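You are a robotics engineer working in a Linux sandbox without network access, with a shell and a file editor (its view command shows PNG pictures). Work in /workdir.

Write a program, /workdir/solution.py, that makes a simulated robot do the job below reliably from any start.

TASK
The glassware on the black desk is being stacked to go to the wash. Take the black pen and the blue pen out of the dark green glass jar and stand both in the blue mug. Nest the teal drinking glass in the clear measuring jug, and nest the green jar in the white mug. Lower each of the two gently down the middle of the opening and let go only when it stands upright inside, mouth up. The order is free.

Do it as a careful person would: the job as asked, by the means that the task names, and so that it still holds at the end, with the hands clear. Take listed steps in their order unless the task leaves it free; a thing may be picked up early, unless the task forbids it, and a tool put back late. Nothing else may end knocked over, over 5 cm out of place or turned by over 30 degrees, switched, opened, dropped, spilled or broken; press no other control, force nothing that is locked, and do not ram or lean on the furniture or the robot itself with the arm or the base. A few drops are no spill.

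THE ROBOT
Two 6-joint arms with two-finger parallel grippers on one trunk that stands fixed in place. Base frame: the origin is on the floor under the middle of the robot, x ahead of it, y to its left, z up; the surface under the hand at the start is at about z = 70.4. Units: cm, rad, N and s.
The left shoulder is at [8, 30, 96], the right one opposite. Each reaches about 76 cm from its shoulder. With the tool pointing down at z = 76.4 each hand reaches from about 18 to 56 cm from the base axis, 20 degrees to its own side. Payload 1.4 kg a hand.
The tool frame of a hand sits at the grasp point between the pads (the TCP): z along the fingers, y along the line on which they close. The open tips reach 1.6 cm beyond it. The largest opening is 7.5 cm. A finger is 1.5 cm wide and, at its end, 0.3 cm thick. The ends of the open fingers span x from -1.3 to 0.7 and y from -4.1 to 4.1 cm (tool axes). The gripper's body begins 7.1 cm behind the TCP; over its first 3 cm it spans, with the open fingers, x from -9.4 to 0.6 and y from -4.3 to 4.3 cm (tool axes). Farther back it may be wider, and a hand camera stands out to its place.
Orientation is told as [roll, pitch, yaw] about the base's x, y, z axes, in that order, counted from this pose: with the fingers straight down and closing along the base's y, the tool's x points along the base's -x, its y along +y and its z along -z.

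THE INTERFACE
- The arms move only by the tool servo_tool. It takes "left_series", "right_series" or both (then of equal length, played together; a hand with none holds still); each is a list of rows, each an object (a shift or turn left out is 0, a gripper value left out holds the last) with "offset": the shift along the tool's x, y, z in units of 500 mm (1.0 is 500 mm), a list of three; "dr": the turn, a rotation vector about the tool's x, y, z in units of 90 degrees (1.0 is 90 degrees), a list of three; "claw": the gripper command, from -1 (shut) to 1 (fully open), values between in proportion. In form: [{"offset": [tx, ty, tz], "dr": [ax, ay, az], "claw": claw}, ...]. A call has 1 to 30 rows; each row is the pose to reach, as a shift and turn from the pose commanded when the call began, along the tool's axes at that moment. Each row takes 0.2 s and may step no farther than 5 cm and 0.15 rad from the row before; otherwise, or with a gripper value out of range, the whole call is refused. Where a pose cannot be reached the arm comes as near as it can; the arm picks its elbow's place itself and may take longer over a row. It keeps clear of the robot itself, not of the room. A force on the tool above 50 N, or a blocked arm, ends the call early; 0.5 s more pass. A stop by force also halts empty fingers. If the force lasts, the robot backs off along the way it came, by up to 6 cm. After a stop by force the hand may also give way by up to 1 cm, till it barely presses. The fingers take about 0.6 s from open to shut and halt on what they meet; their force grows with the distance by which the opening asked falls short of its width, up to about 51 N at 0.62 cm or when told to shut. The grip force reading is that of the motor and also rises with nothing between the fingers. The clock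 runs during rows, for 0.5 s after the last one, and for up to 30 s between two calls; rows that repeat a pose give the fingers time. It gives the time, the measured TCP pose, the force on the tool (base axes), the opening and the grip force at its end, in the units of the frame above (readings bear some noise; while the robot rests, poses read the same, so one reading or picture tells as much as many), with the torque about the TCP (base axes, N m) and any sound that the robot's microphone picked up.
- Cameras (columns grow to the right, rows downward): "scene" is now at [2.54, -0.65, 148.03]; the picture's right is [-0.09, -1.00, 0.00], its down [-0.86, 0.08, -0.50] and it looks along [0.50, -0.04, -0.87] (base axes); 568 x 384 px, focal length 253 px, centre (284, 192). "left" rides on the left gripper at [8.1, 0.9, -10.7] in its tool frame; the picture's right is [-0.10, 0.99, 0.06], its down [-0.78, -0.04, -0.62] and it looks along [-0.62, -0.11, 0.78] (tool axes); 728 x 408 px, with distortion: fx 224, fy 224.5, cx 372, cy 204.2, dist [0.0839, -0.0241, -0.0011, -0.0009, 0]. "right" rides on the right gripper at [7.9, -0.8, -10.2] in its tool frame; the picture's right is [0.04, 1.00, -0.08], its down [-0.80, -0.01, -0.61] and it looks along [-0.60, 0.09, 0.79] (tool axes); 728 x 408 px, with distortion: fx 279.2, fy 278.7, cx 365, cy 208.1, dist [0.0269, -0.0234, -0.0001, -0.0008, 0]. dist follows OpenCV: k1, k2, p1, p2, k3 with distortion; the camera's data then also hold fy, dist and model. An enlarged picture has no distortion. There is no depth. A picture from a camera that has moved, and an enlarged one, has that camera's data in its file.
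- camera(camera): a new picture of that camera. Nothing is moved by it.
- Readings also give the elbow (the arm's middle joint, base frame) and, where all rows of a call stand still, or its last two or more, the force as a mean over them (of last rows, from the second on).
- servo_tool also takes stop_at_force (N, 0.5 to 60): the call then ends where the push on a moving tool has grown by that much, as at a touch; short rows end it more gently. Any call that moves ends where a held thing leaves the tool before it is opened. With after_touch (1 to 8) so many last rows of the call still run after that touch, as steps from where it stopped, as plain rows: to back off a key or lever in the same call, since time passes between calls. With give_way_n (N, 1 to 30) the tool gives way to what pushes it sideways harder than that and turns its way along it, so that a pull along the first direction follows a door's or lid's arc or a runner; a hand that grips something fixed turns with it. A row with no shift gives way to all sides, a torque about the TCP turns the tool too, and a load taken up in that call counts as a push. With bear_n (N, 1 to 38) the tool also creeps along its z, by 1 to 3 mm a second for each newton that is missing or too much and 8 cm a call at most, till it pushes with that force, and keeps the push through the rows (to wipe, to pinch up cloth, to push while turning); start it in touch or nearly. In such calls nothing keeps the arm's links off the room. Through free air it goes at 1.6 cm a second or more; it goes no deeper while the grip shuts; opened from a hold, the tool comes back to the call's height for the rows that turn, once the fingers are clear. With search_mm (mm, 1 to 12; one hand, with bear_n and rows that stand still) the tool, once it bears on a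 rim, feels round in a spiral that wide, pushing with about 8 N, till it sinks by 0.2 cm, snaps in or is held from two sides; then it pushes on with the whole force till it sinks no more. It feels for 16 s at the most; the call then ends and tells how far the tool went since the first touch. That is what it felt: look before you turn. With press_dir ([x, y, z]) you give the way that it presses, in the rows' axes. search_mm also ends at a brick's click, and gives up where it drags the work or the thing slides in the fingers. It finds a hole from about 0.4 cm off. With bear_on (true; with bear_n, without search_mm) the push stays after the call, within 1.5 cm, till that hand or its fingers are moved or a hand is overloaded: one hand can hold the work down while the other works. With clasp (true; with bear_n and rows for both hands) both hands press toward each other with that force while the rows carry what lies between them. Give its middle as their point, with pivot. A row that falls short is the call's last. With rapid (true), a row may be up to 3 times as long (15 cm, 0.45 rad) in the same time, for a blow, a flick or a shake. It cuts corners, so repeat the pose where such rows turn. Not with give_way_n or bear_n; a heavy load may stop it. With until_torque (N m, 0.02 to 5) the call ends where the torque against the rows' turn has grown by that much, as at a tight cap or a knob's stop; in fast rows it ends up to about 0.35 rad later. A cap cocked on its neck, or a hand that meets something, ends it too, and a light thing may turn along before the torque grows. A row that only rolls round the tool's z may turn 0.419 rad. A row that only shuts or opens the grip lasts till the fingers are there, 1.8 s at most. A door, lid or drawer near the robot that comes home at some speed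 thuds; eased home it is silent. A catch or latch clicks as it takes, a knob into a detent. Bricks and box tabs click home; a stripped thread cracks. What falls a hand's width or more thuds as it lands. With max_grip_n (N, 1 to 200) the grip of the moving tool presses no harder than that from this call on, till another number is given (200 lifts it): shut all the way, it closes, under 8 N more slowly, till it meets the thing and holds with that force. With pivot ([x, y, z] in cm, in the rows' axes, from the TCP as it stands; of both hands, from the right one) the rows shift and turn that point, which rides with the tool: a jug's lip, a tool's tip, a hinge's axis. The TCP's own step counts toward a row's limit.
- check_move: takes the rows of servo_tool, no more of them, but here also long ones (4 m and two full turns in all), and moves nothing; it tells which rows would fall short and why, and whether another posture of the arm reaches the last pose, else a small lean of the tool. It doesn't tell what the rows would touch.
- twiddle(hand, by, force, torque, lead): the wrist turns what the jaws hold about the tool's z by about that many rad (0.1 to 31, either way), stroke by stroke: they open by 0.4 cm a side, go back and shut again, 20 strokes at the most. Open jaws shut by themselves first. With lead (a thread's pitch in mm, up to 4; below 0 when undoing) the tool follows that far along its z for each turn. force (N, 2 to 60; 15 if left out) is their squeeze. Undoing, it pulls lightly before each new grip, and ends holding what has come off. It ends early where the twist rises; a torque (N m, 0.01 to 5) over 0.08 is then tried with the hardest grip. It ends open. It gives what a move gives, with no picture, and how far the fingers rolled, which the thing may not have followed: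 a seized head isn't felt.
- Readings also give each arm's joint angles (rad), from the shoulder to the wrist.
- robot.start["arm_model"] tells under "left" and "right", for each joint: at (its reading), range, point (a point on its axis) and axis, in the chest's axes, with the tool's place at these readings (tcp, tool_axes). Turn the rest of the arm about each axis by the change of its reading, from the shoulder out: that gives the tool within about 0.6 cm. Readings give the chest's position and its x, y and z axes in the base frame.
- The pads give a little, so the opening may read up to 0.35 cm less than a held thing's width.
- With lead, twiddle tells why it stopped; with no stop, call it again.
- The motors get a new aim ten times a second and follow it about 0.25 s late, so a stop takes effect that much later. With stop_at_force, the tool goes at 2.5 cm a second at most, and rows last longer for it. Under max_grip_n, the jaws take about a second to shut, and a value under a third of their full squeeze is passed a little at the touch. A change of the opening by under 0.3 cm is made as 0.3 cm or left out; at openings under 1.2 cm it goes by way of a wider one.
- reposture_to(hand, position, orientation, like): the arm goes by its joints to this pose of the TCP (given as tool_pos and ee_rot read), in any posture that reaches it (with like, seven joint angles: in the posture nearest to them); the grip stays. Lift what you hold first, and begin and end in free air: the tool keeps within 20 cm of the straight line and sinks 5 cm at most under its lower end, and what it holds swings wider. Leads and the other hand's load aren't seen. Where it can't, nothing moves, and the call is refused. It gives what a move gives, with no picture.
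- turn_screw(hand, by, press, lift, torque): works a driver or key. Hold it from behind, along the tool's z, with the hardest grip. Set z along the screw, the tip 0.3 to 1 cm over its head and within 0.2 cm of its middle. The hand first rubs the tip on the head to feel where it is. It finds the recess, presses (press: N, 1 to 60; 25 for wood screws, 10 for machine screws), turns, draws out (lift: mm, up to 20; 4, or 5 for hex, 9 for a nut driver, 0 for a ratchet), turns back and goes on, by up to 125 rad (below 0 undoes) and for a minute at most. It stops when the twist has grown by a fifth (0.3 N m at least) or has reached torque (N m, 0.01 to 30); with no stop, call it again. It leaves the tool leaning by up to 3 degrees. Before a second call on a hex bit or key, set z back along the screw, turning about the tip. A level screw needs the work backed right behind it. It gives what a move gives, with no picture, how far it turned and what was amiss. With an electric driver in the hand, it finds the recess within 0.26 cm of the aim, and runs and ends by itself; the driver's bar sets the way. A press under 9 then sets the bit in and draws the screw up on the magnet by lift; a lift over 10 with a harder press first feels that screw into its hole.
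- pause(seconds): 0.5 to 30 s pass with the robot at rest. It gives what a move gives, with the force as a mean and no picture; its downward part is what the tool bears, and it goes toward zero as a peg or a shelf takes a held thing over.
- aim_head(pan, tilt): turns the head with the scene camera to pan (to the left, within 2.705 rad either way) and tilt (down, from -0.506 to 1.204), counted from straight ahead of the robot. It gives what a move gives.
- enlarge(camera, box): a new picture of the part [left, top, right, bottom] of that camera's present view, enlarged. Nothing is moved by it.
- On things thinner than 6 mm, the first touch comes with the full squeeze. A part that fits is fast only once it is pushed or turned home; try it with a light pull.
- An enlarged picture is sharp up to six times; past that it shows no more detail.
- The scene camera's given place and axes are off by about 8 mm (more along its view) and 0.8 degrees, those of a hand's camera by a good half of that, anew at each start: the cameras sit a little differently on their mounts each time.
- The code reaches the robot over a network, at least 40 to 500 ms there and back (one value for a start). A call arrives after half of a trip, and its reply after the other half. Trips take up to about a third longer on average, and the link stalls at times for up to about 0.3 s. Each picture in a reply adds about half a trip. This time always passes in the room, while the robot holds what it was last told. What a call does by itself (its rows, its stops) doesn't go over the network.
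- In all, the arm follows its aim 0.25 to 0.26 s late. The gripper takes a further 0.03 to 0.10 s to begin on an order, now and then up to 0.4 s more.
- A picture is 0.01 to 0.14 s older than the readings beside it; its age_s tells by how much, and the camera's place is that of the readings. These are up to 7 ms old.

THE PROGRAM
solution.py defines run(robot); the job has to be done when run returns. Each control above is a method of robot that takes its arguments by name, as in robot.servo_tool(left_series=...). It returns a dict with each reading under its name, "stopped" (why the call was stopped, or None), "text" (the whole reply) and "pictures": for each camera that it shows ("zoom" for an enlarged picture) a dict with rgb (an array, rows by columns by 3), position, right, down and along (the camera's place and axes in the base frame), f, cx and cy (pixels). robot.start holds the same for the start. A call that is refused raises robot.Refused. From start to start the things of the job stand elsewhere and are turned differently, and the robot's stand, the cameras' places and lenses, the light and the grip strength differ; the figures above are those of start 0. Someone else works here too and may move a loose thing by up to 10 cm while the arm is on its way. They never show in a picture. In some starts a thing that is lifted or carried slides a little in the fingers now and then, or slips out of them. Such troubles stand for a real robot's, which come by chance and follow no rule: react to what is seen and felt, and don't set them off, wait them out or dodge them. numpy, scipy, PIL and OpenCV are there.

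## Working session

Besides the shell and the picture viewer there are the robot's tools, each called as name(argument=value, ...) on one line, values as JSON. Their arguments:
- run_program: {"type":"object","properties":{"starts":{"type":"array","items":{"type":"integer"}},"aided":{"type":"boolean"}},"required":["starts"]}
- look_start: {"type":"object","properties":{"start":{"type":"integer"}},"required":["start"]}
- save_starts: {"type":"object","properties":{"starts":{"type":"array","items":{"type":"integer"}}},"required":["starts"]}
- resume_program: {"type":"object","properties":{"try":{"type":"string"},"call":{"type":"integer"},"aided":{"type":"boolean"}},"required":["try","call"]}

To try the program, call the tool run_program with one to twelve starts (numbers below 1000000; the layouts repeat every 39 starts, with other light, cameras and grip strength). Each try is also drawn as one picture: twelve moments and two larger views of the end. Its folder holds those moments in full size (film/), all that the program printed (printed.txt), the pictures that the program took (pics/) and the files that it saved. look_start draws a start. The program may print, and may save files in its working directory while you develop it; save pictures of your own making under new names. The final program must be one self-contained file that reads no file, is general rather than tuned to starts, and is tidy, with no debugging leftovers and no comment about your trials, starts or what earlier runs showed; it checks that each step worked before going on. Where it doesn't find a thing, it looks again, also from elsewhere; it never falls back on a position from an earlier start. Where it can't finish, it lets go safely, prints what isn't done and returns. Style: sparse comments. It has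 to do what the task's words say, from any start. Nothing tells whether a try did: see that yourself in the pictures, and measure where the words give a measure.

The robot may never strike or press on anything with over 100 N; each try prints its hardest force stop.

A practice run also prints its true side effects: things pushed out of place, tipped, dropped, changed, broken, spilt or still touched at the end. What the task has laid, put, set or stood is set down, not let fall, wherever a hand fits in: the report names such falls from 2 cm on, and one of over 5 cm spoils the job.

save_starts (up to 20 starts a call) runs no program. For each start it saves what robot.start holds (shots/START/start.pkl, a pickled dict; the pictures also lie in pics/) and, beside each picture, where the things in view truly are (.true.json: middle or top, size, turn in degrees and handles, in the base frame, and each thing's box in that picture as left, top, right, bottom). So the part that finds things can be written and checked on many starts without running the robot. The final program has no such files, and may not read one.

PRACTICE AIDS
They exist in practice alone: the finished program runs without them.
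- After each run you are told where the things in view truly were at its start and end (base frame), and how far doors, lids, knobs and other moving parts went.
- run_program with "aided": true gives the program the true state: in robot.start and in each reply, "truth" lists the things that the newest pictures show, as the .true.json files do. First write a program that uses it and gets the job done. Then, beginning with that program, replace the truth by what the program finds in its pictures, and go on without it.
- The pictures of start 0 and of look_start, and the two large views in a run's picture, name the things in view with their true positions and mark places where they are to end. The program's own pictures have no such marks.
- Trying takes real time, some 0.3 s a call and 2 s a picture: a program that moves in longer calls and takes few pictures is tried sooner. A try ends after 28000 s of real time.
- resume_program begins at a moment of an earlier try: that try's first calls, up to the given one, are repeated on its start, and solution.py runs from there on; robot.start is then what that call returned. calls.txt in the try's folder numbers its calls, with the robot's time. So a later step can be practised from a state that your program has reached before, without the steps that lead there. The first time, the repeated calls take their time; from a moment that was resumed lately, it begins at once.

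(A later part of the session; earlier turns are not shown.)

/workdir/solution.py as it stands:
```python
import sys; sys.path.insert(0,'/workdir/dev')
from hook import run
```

```bash
cd /workdir && ls && wc -l src/*.py dev/*.py && cat build.sh && cat src/a_geometry.py
```

```text
build.sh
dev
mont.py
pics
runs
shots
solution.py
src
start0
tab.py
tab.txt
v
   186 src/a_geometry.py
   134 src/b_pictures.py
   327 src/c_world.py
    98 src/d_plan.py
   184 src/e_rig.py
    14 src/g_job.py
    34 dev/cal.py
    38 dev/cal2.py
   943 dev/core.py
    24 dev/cs.py
     7 dev/err.py
    19 dev/err2.py
    41 dev/ff.py
    13 dev/fv.py
    17 dev/gv.py
    58 dev/hook.py
    62 dev/kin.py
    16 dev/mont.py
    12 dev/ov.py
    29 dev/sv.py
    26 dev/tr.py
   103 dev/vis.py
  2385 total
#!/bin/sh
cd /workdir; cat src/*.py > dev/core.py; python3 -c "import ast;ast.parse(open('dev/core.py').read())"
if [ "$1" = final ]; then grep -v '^ *log(' dev/core.py > solution.py; else printf "import sys; sys.path.insert(0,'/workdir/dev')\nfrom hook import run\n" > solution.py; fi
"""Stack the glassware: pens into the blue mug, jar into the white mug, glass into the jug.

The outlines of the five vessels are fitted in every picture. One Kalman filter turns these fits
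into the vessels' places and the errors of cameras and arms. Units: cm, rad, N. Poses are 4 x 4.
"""
from collections import namedtuple

import cv2
import numpy as np
from numpy.linalg import inv, norm
from scipy.spatial.transform import Rotation

SIDES = {'left': 1, 'right': -1}
UP = np.array([0.0, 0.0, 1.0])
TOOL_DOWN = np.diag([-1.0, 1.0, -1.0, 1.0])
FULL_OPENING = 7.5
UPPER_ARM, FOREARM, WRIST_LINK = 26.4, 25.23, 7.4

# Proportions, as fractions of the vessel's own height; then the range of that height.
Shape = namedtuple('Shape', 'mouth lip foot heel wall floor handle low high')
SHAPES = {
    'glass': Shape(0.280, 0.030, 0.243, 0.0, 0.022, 0.075, 0.0, 10.5, 16.0),
    'blue': Shape(0.420, 0.023, 0.397, 0.055, 0.046, 0.100, 0.82, 7.8, 11.8),
    'jar': Shape(0.280, 0.030, 0.243, 0.0, 0.022, 0.075, 0.0, 9.8, 14.8),
    'white': Shape(0.420, 0.023, 0.397, 0.055, 0.046, 0.100, 0.82, 7.8, 11.8),
    'jug': Shape(0.412, 0.012, 0.312, 0.0, 0.020, 0.047, 0.70, 11.8, 17.8),
}
NAMES = {'glass': 'teal glass', 'blue': 'blue mug', 'jar': 'green jar', 'white': 'white mug',
         'jug': 'measuring jug'}
PEN_LENGTH, PEN_RADIUS = 1.25, 0.04  # in jar heights
SYNTH_DESK = 77.6  # the synthesizer's measures hold for this desk height and scale with it


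class Setback(Exception):
    """A step did not work as planned."""


class Stopped(Setback):
    """A move ended early."""


# ---------------------------------------------------------------------------------- geometry

def vec(*parts):
    return np.stack(np.broadcast_arrays(*parts), -1).astype(float)


def unit(v):
    return v / (norm(v, axis=-1, keepdims=True) + 1e-12)


def grid(*axes):
    return [a.ravel() for a in np.meshgrid(*axes, indexing='ij')]


def pose(shift=(0, 0, 0), turn=(0, 0, 0)):
    shift, turn = np.broadcast_arrays(np.asarray(shift, float), np.asarray(turn, float))
    out = np.tile(np.eye(4), shift.shape[:-1] + (1, 1))
    out[..., :3, 3] = shift
    out[..., :3, :3] = Rotation.from_rotvec(turn.reshape(-1, 3).copy()).as_matrix().reshape(
        turn.shape + (3,))
    return out


def turn_of(T):
    return Rotation.from_matrix(T[..., :3, :3].reshape(-1, 3, 3)).as_rotvec().reshape(
        T.shape[:-2] + (3,))


def moved(T, shift=(0, 0, 0), turn=(0, 0, 0)):
    """T shifted, and turned about its own origin, in base axes."""
    out = pose(shift, turn) @ T
    out[..., :3, 3] = T[..., :3, 3] + shift
    return out


def difference(start, end):
    return end[..., :3, 3] - start[..., :3, 3], turn_of(end @ inv(start))


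def between(start, end, parts):
    shift, turn = difference(start, end)
    parts = np.asarray(parts)[:, None]
    return moved(start[..., None, :, :], shift[..., None, :] * parts, turn[..., None, :] * parts)


def apply(T, points):
    return np.asarray(points) @ np.swapaxes(T[..., :3, :3], -1, -2) + T[..., None, :3, 3]


def leaning(axis):
    """The smallest turn that takes the vertical to this axis."""
    return unit(np.cross(UP, axis)) * np.arccos(np.clip(axis[..., 2:], -1, 1))


def tool_pose(place, heading, pitch):
    return pose(place, vec(0, 0, heading)) @ pose(turn=vec(0, -np.asarray(pitch), 0)) @ TOOL_DOWN


def bearing(v):
    return np.arctan2(v[..., 1], v[..., 0])


# -------------------------------------------------------------------------------------- arms

def other(side):
    return 'left' if side == 'right' else 'right'


def shoulder(side):
    return np.array([6.0, 30.0 * SIDES[side], 96.0])


def posture(side, T):
    """Joint points, joint axes, and the room left before a joint or the reach runs out."""
    wrist = apply(T, [[-4.4, 0, -16.63]])[..., 0, :]
    swing = bearing(wrist - shoulder(side))
    out, across = vec(np.cos(swing), np.sin(swing), 0), vec(-np.sin(swing), np.cos(swing), 0)

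    def ray(angle):
        return out * np.sin(angle)[..., None] + UP * np.cos(angle)[..., None]

    x, y, z = (T[..., :3, i] for i in range(3))
    dip = np.arctan2((z * out).sum(-1), z[..., 2]) % (2 * np.pi)
    root, knuckle = shoulder(side) + 2 * out, wrist - WRIST_LINK * ray(dip)
    span = norm(knuckle - root, axis=-1)
    bend = np.arccos(np.clip((span**2 - UPPER_ARM**2 - FOREARM**2) / (2 * UPPER_ARM * FOREARM),
                             -1, 1))
    lift = (np.arctan2(((knuckle - root) * out).sum(-1), (knuckle - root)[..., 2])
            - np.arctan2(FOREARM * np.sin(bend), UPPER_ARM + FOREARM * np.cos(bend)))
    top = ray(dip - np.pi / 2)
    yaw = np.arcsin(np.clip((z * across).sum(-1), -1, 1))
    roll = np.arctan2((y * top).sum(-1), -(x * top).sum(-1))
    room = np.min([(51.35 - span) / 6, 2.75 - bend, lift + 1.3, 1.8 - abs(swing),
                   1.52 - abs(dip - lift - bend - 0.24), 1.35 - abs(yaw), 2.0 - abs(roll),
                   (((wrist - root) * out).sum(-1) - 3) / 20], axis=0)
    points = np.stack([root - 2 * out, root, root + UPPER_ARM * ray(lift), knuckle,
                       wrist + 4 * top, wrist], -2)
    return points, np.stack([UP + 0 * out, across, across, across, top, z], -2), room


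def finger_balls(opening):
    rows = [(0.3, 1.3, 0.3), (-0.6, 1.3, 0.3), (0.2, 0, 0.35), (-1.7, 0, 0.35), (0.1, -1.4, 0.45),
            (-1.4, -1.4, 0.45), (-3, -1.4, 0.45), (-0.2, -3, 0.8), (-2.2, -3, 0.8), (-4.3, -3, 0.8)]
    return np.array([(x, s * (opening / 2 + r), z, r) for x, z, r in rows for s in (1, -1)])


def body_balls(side, T, opening):
    """Centres and radii of balls that cover the hand behind its fingers, and the arm."""
    wide = max(opening / 2 + 0.5, 2.1)
    hand = np.array([(x, y, -6.6, 2.3) for x in (-1.4, -4.4, -7.5) for y in (-wide, wide)]
                    + [(-4.4, 0, -10.5, 3.1), (-4.4, 0, -13.5, 3.1), (-8.5, 0, -9.3, 2.0),
                       (1, 0, -12.2, 1.4), (4, 0, -12.2, 1.6), (8.2, 0.9 * SIDES[side], -12.2, 2.3)])
    joints = posture(side, T)[0]
    links = [joints[..., [i], :] + (joints[..., [i + 1], :] - joints[..., [i], :]) * t
             for i in (1, 2) for t in (0, 0.2, 0.4, 0.6, 0.8)]
    centres = np.concatenate([apply(T, hand[:, :3])] + links + [joints[..., 3:, :]], -2)
    return centres, np.r_[hand[:, 3], 5, 4, 4, 4, 5, 5.5, 5, 4, 3.5, 3.5, 4, 4, 3.5]


def finger_hulls(opening):
    corners = np.array([(0.5, 0, 1.6), (-0.9, 0, 1.6), (0.5, 0.3, 1.6), (0.5, 2.3, -4.6),
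                        (0.5, 2.5, -7), (0.5, 0, -7), (-9, 0, -6.2), (-9, 2.5, -6.2)])
    rail = [(x, y, z) for x in (0.6, -9.4) for y in (-4.5, 4.5) for z in (-6.1, -13)]
    return [(corners + (0, opening / 2, 0)) * (1, s, 1) for s in (1, -1)] + [np.array(rail)]


def finger_edges(side):
    """Points and directions along the edges of the open fingers that their camera sees."""
    chain = [(-4.43, 0.19, -2.5), (-0.79, 0.05, 1.6), (0.46, 0.05, 1.6), (0.46, 0.3, 1.6),
             (0.46, 0.79, -1.3), (0.46, 2.21, -4.6), (0.46, 2.47, -6)]
    lines = [(a, b, n, s) for s in (1, -1) for a, b, n in zip(chain, chain[1:], (10, 3, 1, 6, 8, 4))]
    lines.append(((0.46, 0, -6.25), (0.46, 2.47, -6.25), 8, -SIDES[side]))
    points, ways = [], []
    for a, b, n, s in lines:
        a, b = (np.array([a, b]) + (0, FULL_OPENING / 2, 0)) * (1, s, 1)
        points += [a + (b - a) * (i + 0.5) / n for i in range(n)]
        ways += [unit(b - a)] * n
    return np.array(points), np.array(ways)


def read_pose(reading, side):
    turn = Rotation.from_euler('xyz', reading[side + '_ee_rot']).as_rotvec()
    return pose(reading[side + '_tool_pos'], turn) @ TOOL_DOWN
```

```bash
cd /workdir && cat src/b_pictures.py src/c_world.py
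```

```text
# ---------------------------------------------------------------------------------- pictures

def likeness(kind, image):
    """About 1 on the vessel's colour and 0 elsewhere; for the pale ones, a brightness."""
    r, g, b = image[..., 0], image[..., 1], image[..., 2]
    if kind == 'glass':
        value = np.minimum(np.minimum(g, b) - r, 3.5 * (g - 0.6 * b)) / (g + 15) / 0.45 - 0.2
    elif kind == 'blue':
        value = np.minimum(b - g, 0.7 * (b - r)) / (b + 15) / 0.2 - 0.6
    elif kind == 'jar':
        value = np.minimum(g - b, 2.2 * g - 2 * r) / (g + 10) / 0.26 - 0.15
    else:
        return np.log(image.min(-1) + 12) / (0.8 if kind == 'white' else 0.3)
    return np.clip(value, 0, 1)


def sample(image, pixels, outside=None):
    flat = np.clip(pixels, -9, 4000).astype(np.float32).reshape(-1, pixels.shape[-2], 2)
    border = {'borderMode': cv2.BORDER_REPLICATE} if outside is None else {'borderValue': outside}
    parts = [cv2.remap(image, flat[i:i + 30000], None, cv2.INTER_LINEAR, **border)
             for i in range(0, len(flat), 30000)]
    return np.concatenate(parts).reshape(pixels.shape[:-1] + image.shape[2:])


def outline(kind, eye, n=8):
    """Outline of a vessel of height 1 as seen from eye: points, normals, validity, part.

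    The parts are 0 rim, 1 foot, 2 sides, 3 a mug's near lip.
    """
    shape = SHAPES[kind]
    eye = eye[..., None, :]
    slope, above = shape.mouth - shape.foot, eye[..., 2] > 1
    flank = np.arccos(np.clip((shape.foot + slope * eye[..., 2]) / norm(eye[..., :2], axis=-1),
                              -1, 1))
    rise, arc = (np.arange(n) + 0.5) / n, (np.arange(2 * n) + 0.5) / n - 1
    angle = bearing(eye) + np.concatenate(
        [np.where(above, np.pi + (np.pi - flank) * arc, flank * arc), flank * arc,
         flank + 0 * rise, 0 * rise - flank, 2.2 * rise - 1.1 + 0 * flank], -1)
    part = np.repeat([0, 1, 2, 3], [2 * n, 2 * n, 2 * n, n])
    level = np.r_[np.ones(2 * n), np.zeros(2 * n), rise, rise, np.ones(n)]
    rounding = shape.heel + level * (shape.lip - shape.heel)
    radius = shape.foot + level * slope - rounding
    if kind == 'blue':
        rounding[part == 3] *= -0.5
    cos, sin = np.cos(angle), np.sin(angle)
    points = core = vec(radius * cos, radius * sin, shape.heel + level * (1 - shape.lip - shape.heel))
    sign = np.where((part == 1) | above, 1, -1)[..., None]
    for _ in range(2):
        normals = unit(np.where(part[:, None] == 2, vec(cos, sin, -slope),
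                                sign * np.cross(vec(-sin, cos, 0), eye - points)))
        points = core + rounding[:, None] * normals
    lip_shows = (eye[..., 2] > 1.3) & (kind in ('blue', 'white'))
    return points, normals, (part == 0) | np.where(part == 3, lip_shows, flank > 0.5), part


def behind(kind, frame, eye, points):
    """Which points the vessel in this frame hides from eye."""
    back = inv(frame)
    start = apply(back, points)
    way = apply(back, [eye]) - start + 1e-9
    ends = np.sort([-start[..., 2] / way[..., 2], (1.02 - start[..., 2]) / way[..., 2]], 0).clip(0, 1)
    nearest = -(start * way)[..., :2].sum(-1) / (way[..., :2]**2).sum(-1)
    hit = start + np.clip(nearest, *ends)[..., None] * way
    return (ends[0] < ends[1]) & (norm(hit[..., :2], axis=-1) < SHAPES[kind].mouth + 0.02)


class View:
    """A white-balanced pinhole picture, with the readings that go with it."""

    def __init__(self, camera, picture, reading):
        self.camera, self.reading = camera, reading
        axes = np.stack([picture['right'], picture['down'], picture['along']], 1)
        self.told = self.pose = pose(picture['position'], Rotation.from_matrix(axes).as_rotvec())
        self.focal, self.centre = picture['f'], np.array([picture['cx'], picture['cy']]) - 0.5
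        self.tools = {side: read_pose(reading, side) for side in SIDES}
        image = np.asarray(picture['rgb'], np.float32)
        small = cv2.resize(image, None, fx=0.25, fy=0.25, interpolation=cv2.INTER_AREA).reshape(-1, 3)
        level, cast = small.mean(1), np.ones(3, np.float32)
        for tint in (0.5, 0.25):
            grey = (level > 15) & (level < 150) & (np.ptp(small / cast, axis=1) < tint * level)
            if grey.any():
                cast = np.median(small[grey] / level[grey, None], 0)
        self.image = cv2.GaussianBlur(image / cast, (0, 0), 0.7)
        self.covered = np.zeros(image.shape[:2], np.float32)
        self.maps, self.frames, self.matches = {}, {}, {}

    @property
    def eye(self):
        return self.pose[:3, 3]

    def project(self, points, camera_pose=None):
        T = self.pose if camera_pose is None else camera_pose
        local = (points - T[..., None, :3, 3]) @ T[..., :3, :3]
        return self.centre + self.focal * local[..., :2] / np.maximum(local[..., 2:], 1e-3)

    def shows(self, pixels):
        return sample(self.covered, pixels, 1) < 0.5

    def colour(self, kind, pixels):
        if kind not in self.maps:
            self.maps[kind] = likeness(kind, self.image)
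        return sample(self.maps[kind], pixels)

    def contrast(self, kind, part, pixels, outward):
        """How much more like the vessel the picture is inside an edge than outside."""
        def step(name):
            return self.colour(name, pixels - outward) - self.colour(name, pixels + outward)

        value = step(kind)
        if kind == 'blue':
            value = np.where(part == 0, np.maximum(value, step('white')), value)
        return np.clip(value, -0.3, 1)

    def edges(self, kind, part, pixels, normals, reach):
        """Distance along each normal to the vessel's edge, and how clear that edge is."""
        steps = np.arange(-reach - 1, reach + 1.1, 0.5)
        line, along = pixels + steps[:, None, None] * normals, normals[:, ::-1] * (1, -1)
        slope = norm(sum(s * np.sqrt(sample(self.image, line + 0.75 * s * normals + k * along) + 30)
                         for k in (-1.5, 0, 1.5) for s in (1, -1)), axis=-1)
        clear = self.contrast(kind, part, line, 2.5 * normals).clip(0)
        peak = (slope[1:-1] >= slope[:-2]) & (slope[1:-1] > slope[2:])
        merit = peak * (np.sqrt(slope) * clear / (1 + (steps[:, None] / reach)**2))[1:-1]
        i, j = merit.argmax(0) + 1, np.arange(len(pixels))
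        a, b, c = slope[i - 1, j], slope[i, j], slope[i + 1, j]
        distance = steps[i] + 0.25 * np.clip((c - a) / (abs(2 * b - a - c) + 1e-6), -1, 1)
        return distance, clear[i, j] * (clear[i, j] > 0.2) * (merit.max(0) > 0)

    def edge_field(self):
        """Edge direction (doubled angle) times a saturating strength."""
        down, right = np.gradient(np.log(self.image.mean(2) + 10))
        return np.dstack([right**2 - down**2, 2 * right * down]) / (
            right**2 + down**2 + 0.04**2)[..., None]


# ------------------------------------------------------------------------------------- world

Trace = namedtuple('Trace', 'kind points part pixels normals scale')


class World:
    """What is known of the vessels, the furniture and the errors of the robot's readings."""

    RESIDUAL = np.array([0.12] * 3 + [0.005] * 3)

    def __init__(self):
        spreads = {'desk': [5.0], 'scene': [0.5, 0.5, 1.0] + [0.01] * 3, 'head': [0.0007] * 3}
        for side in SIDES:
            spreads[side, 'turn'] = np.radians([1, 1, 1, 1.5, 3, 4.5, 0.4, 0.4, 0.4])
            spreads[side, 'shift'] = [0.006] * 3 + [0.009] * 3 + [0.25] * 3 + [0.12] * 3
            spreads[side, 'rest'] = self.RESIDUAL
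        # A vessel has x, y, height of its foot over the desk, two tilts and its own height.
        spreads.update({kind: [0.0] * 6 for kind in SHAPES})
        ends = np.cumsum([len(s) for s in spreads.values()])
        self.at = {name: np.arange(end - len(s), end) for (name, s), end in zip(spreads.items(), ends)}
        self.state = np.zeros(ends[-1])
        self.state[self.at['desk']] = 74.0
        self.cov = np.diag(np.concatenate(list(spreads.values()))**2)
        self.known = []
        self.held = {}
        self.mounts = {side: np.zeros(3) for side in SIDES}
        self.with_pens = {'jar'}
        self.synth = self.depth = self.last_tools = None
        self.rng = np.random.default_rng(0)

    @property
    def desk(self):
        return self.state[self.at['desk'][0]]

    def height(self, kind):
        return self.state[self.at[kind][5]]

    def foot(self, kind):
        return self.state[self.at[kind][:3]] + self.desk * UP

    def middle(self, kind):
        return self.foot(kind) + self.height(kind) / 2 * UP

    def loosen(self, name, spread):
        index = self.at[name][:len(spread)]
        self.cov[index, index] += np.square(spread)

    def fade(self, name, keep, spread):
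        index = self.at[name][:len(spread)]
        self.state[index] *= keep
        self.cov[index] *= keep
        self.cov[:, index] *= keep
        self.loosen(name, np.sqrt(1 - keep**2) * np.asarray(spread))

    def put(self, kind, values, spread):
        self.fade(kind, 0, spread)
        self.state[self.at[kind][:len(values)]] = values

    def tool_error(self, side, told, state=None):
        """Shift and turn from a tool pose as it is read to where the tool truly is."""
        state = self.state if state is None else state
        turn, shift, rest = (state[..., self.at[side, name]] for name in ('turn', 'shift', 'rest'))
        points, axes, _ = posture(side, told)
        own = np.swapaxes(told[..., :3, :3], -1, -2)
        levers = np.cross(axes, told[..., None, :3, 3] - points)
        return (shift @ np.concatenate([levers, np.eye(3) + 0 * own, own], -2) + rest[..., :3],
                turn @ np.concatenate([axes, own], -2) + rest[..., 3:])

    def true_tool(self, side, told, state=None):
        return moved(told, *self.tool_error(side, told, state))

    def told_tool(self, side, true, rounds=3):
        told = true
        for _ in range(rounds):
            shift, turn = self.tool_error(side, told)
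            told = moved(true, -shift, -turn)
        return told

    def camera(self, view, state):
        if view.camera == 'scene':
            error = state[..., self.at['scene']]
            return view.told @ pose(error[..., :3], error[..., 3:] + state[..., self.at['head']])
        told = view.tools[view.camera]
        return (self.true_tool(view.camera, told, state) @ pose(-self.mounts[view.camera])
                @ inv(told) @ view.told)

    def vessel(self, kind, tools, state=None):
        state = self.state if state is None else state
        x, y, z, roll, pitch, _ = np.moveaxis(state[..., self.at[kind]], -1, 0)
        if kind not in self.held:
            return pose(vec(x, y, z + state[..., self.at['desk'][0]]), vec(roll, pitch, 0))
        side, grip = self.held[kind]
        return self.true_tool(side, tools[side], state) @ grip @ pose(vec(x, y, z), vec(roll, pitch, 0))

    def frame(self, kind, tools, state=None):
        """The vessel's pose, scaled by its height."""
        height = (self.state if state is None else state)[..., self.at[kind][5]]
        return self.vessel(kind, tools, state) * vec(height, height, height, 1)[..., None, :]

    def place(self, view):
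        """Set the view's pose, and mask what the arms cover in it."""
        view.pose = self.camera(view, self.state)
        view.frames = {kind: self.frame(kind, view.tools) for kind in self.known}
        view.covered[:] = 0
        for side in SIDES:
            tool, opening = self.true_tool(side, view.tools[side]), view.reading[side + '_grip_width']
            for hull in finger_hulls(opening):
                corners = apply(tool, hull)
                if side == view.camera or apply(inv(view.pose), corners)[:, 2].min() > 2:
                    pixels = cv2.convexHull(view.project(corners).clip(-9000, 9000).astype(np.int32))
                    margin = 0.8 * view.focal / norm(tool[:3, 3] - view.eye)
                    cv2.fillConvexPoly(view.covered, pixels, 1)
                    cv2.polylines(view.covered, [pixels], True, 1, int(margin) + 1)
            if side != view.camera:
                centres, radii = body_balls(side, tool, opening)
                depths = apply(inv(view.pose), centres)[:, 2]
                for (u, v), radius, depth in zip(view.project(centres), radii, depths):
                    if depth > radius:
                        cv2.circle(view.covered, (int(u), int(v)),
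                                   int((radius + 0.4) * view.focal / depth), 1, -1)

    def trace(self, view, kind):
        """The part of a vessel's outline that the view should show."""
        frame = view.frames[kind]
        local, normals, seen, part = outline(kind, apply(inv(frame), [view.eye])[0])
        points = apply(frame, local)
        pixels = view.project(points)
        seen = seen & view.shows(pixels)
        for other in view.frames:
            if other != kind and (kind, other) != ('glass', 'jug'):
                seen &= ~behind(other, view.frames[other], view.eye, points)
        normals = unit((normals @ frame[:3, :3].T @ view.pose[:3, :3])[:, :2])
        scale = view.focal / norm(points.mean(0) - view.eye)
        return Trace(kind, local[seen], part[seen], pixels[seen], normals[seen], scale)

    def linearise(self, view, kinds, root):
        """Traces, each with how its pixels move along the columns of root."""
        self.place(view)
        traces = [t for t in (self.trace(view, kind) for kind in kinds) if len(t.part) >= 8]
        states = self.state + 0.01 * root.T
        cameras = self.camera(view, states)
        return [(t, 100 * (view.project(apply(self.frame(t.kind, view.tools, states), t.points),
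                                        cameras) - t.pixels)) for t in traces]

    def update(self, view, kinds):
        """Fit these vessels' outlines: a random search over what is uncertain, then the edges."""
        values, vectors = np.linalg.eigh(self.cov)
        root = (vectors * np.sqrt(abs(values)))[:, values > 1e-12]
        prior, step = self.state, np.zeros(root.shape[1])
        for spread in (1.3, 0.6, 0.25, 0.1):
            fits = self.linearise(view, kinds, root)
            blurs = [spread * np.sqrt((slopes**2).sum(0).mean()) for _, slopes in fits]
            if max(blurs, default=0) < 2:
                break
            tries = spread * self.rng.normal(size=(3000, len(step)))
            tries[0] = 0
            shown = np.concatenate([slopes.reshape(len(step), -1) for _, slopes in fits], 1)
            ways, sizes, _ = np.linalg.svd(shown, full_matrices=False)
            ways = ways[:, :6][:, spread * sizes[:6] > 6]
            tries = tries @ ways @ ways.T
            merit = -0.5 * ((step + tries)**2).sum(1)
            for (t, slopes), blur in zip(fits, blurs):
                pixels = t.pixels + np.tensordot(tries, slopes, 1)
                outward = np.clip(0.35 * blur, 2.5, 1.5 * t.scale) * t.normals
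                merit += (view.contrast(t.kind, t.part, pixels, outward) * view.shows(pixels)).sum(1) * (
                    0.5 if t.kind == 'jug' else 1)
            step = step + tries[merit.argmax()]
            self.state = prior + root @ step
        for reach in (7, 5, 3, 3):
            info, pull = np.eye(len(step)), -step
            view.matches = {}
            for t, slopes in self.linearise(view, kinds, root):
                noise = np.hypot(0.8, 0.07 * t.scale)
                distance, clear = view.edges(t.kind, t.part, t.pixels, t.normals, round(reach * noise))
                weight = clear / (1 + (3 * distance / reach / noise)**2)**2 / (1.3 * noise)**2
                rows = (slopes * t.normals).sum(-1)
                info, pull = info + (rows * weight) @ rows.T, pull + rows @ (weight * distance)
                view.matches[t.kind] = (np.mean((clear > 0) & (abs(distance) < 1.3 * noise)), len(t.part))
            step = step + np.linalg.solve(info, pull)
            self.state = prior + root @ step
        self.cov = root @ inv(info) @ root.T
        self.place(view)

    def observe(self, view, kinds=None):
        """Learn from the vessels that the view shows where they are expected; return those."""
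        kinds = list(self.known if kinds is None else kinds)
        self.fade('head', 0, [0.0007] * 3)
        for side in SIDES:
            shift, turn = difference((self.last_tools or view.tools)[side], view.tools[side])
            self.fade((side, 'rest'), np.exp(-norm(shift) / 15 - norm(turn) / 0.6), self.RESIDUAL)
        self.last_tools = view.tools
        for kind in kinds:
            self.loosen(kind, [0.03, 0.03])
        state, cov, matches = self.state, self.cov, {}
        while True:
            self.update(view, kinds)
            matches.update(view.matches)
            worst = min(view.matches, key=view.matches.get, default=None)
            if worst is None or view.matches[worst][0] >= 0.55:
                break
            kinds.remove(worst)
            self.state, self.cov = state, cov
        view.matches = matches
        return {kind for kind, (share, count) in matches.items() if share >= 0.55 and count >= 16}

    def candidates(self, view, kind):
        """The likeliest (x, y, height) for a vessel that stands on the desk, best first."""
        shape = SHAPES[kind]
        sizes = [self.height(kind)] if kind in self.known else np.geomspace(shape.low, shape.high, 5)
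        tries = vec(*grid(np.arange(12, 95, 0.7), np.arange(-90, 90, 0.7), sizes))
        body = vec(tries[:, 0], tries[:, 1], self.desk + 0.4 * tries[:, 2])
        body += unit((view.eye - body) * (1, 1, 0)) * shape.foot * tries[:, 2:]
        pixels = view.project(body)[:, None]
        keep = view.shows(pixels)[:, 0]
        if kind in ('white', 'jug'):
            keep &= sample(view.image, pixels)[:, 0].min(1) > (70 if kind == 'white' else 30)
        else:
            keep &= view.colour(kind, pixels)[:, 0] > 0.4
        for other in self.known:
            if other != kind and other not in self.held:
                apart = norm(tries[:, :2] - self.foot(other)[:2], axis=1)
                keep &= (apart > 6) & (apart < 70)
        tries, found = tries[keep], []
        if not len(tries):
            return found

        def merits(places, width):
            feet, heights = vec(places[:, 0], places[:, 1], self.desk), places[:, 2:]
            local, normals, seen, part = outline(kind, (view.eye - feet) / heights, 4)
            spots = view.project(feet[:, None] + heights[:, None] * local)
            blur = np.maximum(width * view.focal / norm(feet - view.eye, axis=1), 1.5)
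            outward = unit((normals @ view.pose[:3, :3])[..., :2]) * blur[:, None, None]
            shown = seen & view.shows(spots)
            return ((view.contrast(kind, part, spots, outward) * shown).sum(1)
                    / np.maximum(shown.sum(1), 20))

        merit = np.concatenate([merits(tries[i:i + 8000], 0.7) for i in range(0, len(tries), 8000)])
        while len(found) < 6 and merit.max() > 0.35:
            best = tries[merit.argmax()]
            merit[norm(tries[:, :2] - best[:2], axis=1) < 4] = 0
            near = best + self.rng.normal(size=(600, 3)) * (0.4, 0.4, 0.4 * (len(sizes) > 1))
            fine = merits(near, 0.3)
            found.append((fine.max(), *near[fine.argmax()]))
        return [place for value, *place in sorted(found, reverse=True) if value > 0.45]

    def adopt(self, view, kind, place):
        """Accept a vessel at a new place if its outline fits there."""
        state, cov, known = self.state.copy(), self.cov.copy(), list(self.known)
        x, y, height = place
        if kind in known:
            self.put(kind, [x, y, 0, 0, 0], [0.7, 0.7, 0, 0, 0])
        else:
            self.put(kind, [x, y, 0, 0, 0, height], [0.7, 0.7, 0, 0, 0, 0.6])
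            self.known.append(kind)
            # Were the desk higher, the same picture would show a nearer and smaller vessel.
            link = np.eye(len(state))
            link[self.at[kind][[0, 1, 5]], self.at['desk'][0]] = (
                np.r_[view.eye[:2] - (x, y), -height] / (view.eye[2] - self.desk))
            self.cov = link @ self.cov @ link.T
        if kind in self.observe(view) and view.matches[kind][0] > 0.62 and view.matches[kind][1] >= 28:
            return True
        self.state, self.cov, self.known = state, cov, known
        self.place(view)
        return False

    def fit_mount(self, side, views):
        """Find how far the hand's camera sits from where it is told, by the open fingers."""
        view, best = views[0], np.zeros(3)
        field = np.mean([v.edge_field() for v in views], 0)
        camera, (points, ways) = inv(view.tools[side]) @ view.told, finger_edges(side)
        double = 2 * bearing(view.project(points + 0.1 * ways, camera) - view.project(points, camera))
        for blur, span in ((3, 1.3), (1, 0.35), (1, 0.1)):
            tries = best + span * vec(*grid(*[np.linspace(-1, 1, 17)] * 3))
            found = sample(cv2.GaussianBlur(field, (0, 0), blur),
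                           view.project(points + tries[:, None], camera))
            best = tries[(found * vec(np.cos(double), np.sin(double))).sum((1, 2)).argmin()]
        self.mounts[side] = best

    def fit_synth(self, views):
        """Find the synthesizer beside the desk by its wooden cheek and its last white keys."""
        size = self.desk / SYNTH_DESK
        along = np.linspace(-5.5, 20, 14)
        top = np.interp(along, (-6.8, 8.3, 22), (12, 13.2, 24.5))
        keys = np.linspace(0, 10, 7)
        probes = [('wood', 1, vec(along, -2.3, top)), ('wood', -1, vec(along, -0.4, top)),
                  ('wood', 0.5, vec(along, -3.3, 7)), ('wood', -0.5, vec(along, -4.3, 4)),
                  ('wood', -0.4, vec(-8, -2.3, [3, 4, 5])), ('pale', 0.5, vec(-5.5, keys, 11.4)),
                  ('pale', -0.5, vec(-8.5, keys, 11))]
        maps = []
        for view in views:
            r, g, b = np.moveaxis(view.image, -1, 0)
            wood = np.minimum(r - g, 1.5 * (g - b)) / (r + 12) / 0.12 - 0.7
            maps.append({'wood': wood.clip(0, 1), 'pale': (view.image.min(-1) / 50 - 1.2).clip(0, 1)})
        feet = np.array([self.foot(kind) for kind in self.known])

        def frames(tries):
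            return pose(vec(tries[:, 0], tries[:, 1], self.desk), vec(0, 0, tries[:, 2]))

        def merits(tries, used):
            total = 0
            for name, weight, points in used:
                points, found, count = apply(frames(tries), size * points), 0, 0
                for view, colours in zip(views, maps):
                    pixels = view.project(points)
                    shown = view.shows(pixels)
                    found, count = found + sample(colours[name], pixels) * shown, count + shown
                total = total + weight * (found / np.maximum(count, 1)).mean(1)
            return total

        tries = vec(*grid(np.arange(8, 80, 1.2), np.arange(-45, 85, 1.2), np.arange(-1.2, 1.2, 0.07)))
        for foot in feet:
            way = foot[:2] - tries[:, :2]
            aside = way[:, 0] * np.sin(tries[:, 2]) - way[:, 1] * np.cos(tries[:, 2])
            tries = tries[(aside > 5) & (norm(way, axis=1) < 85)]
        tries = tries[merits(tries, [('wood', 1, probes[0][2][1::4])]) > 0.2]
        if not len(tries):
            return False
        for spread in (1, 0.4):
            best = tries[np.argsort(-merits(tries, probes))[:8]]
            tries = best.repeat(200, 0) + spread * self.rng.normal(size=(1600, 3)) * (0.8, 0.8, 0.04)
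        merit = merits(tries, probes)
        if merit.max() > 1.0:
            self.synth = frames(tries)[merit.argmax()]
            self.depth = max(apply(inv(self.synth), feet)[:, 0].max() + 7, 26 * size)
        return self.synth is not None
```

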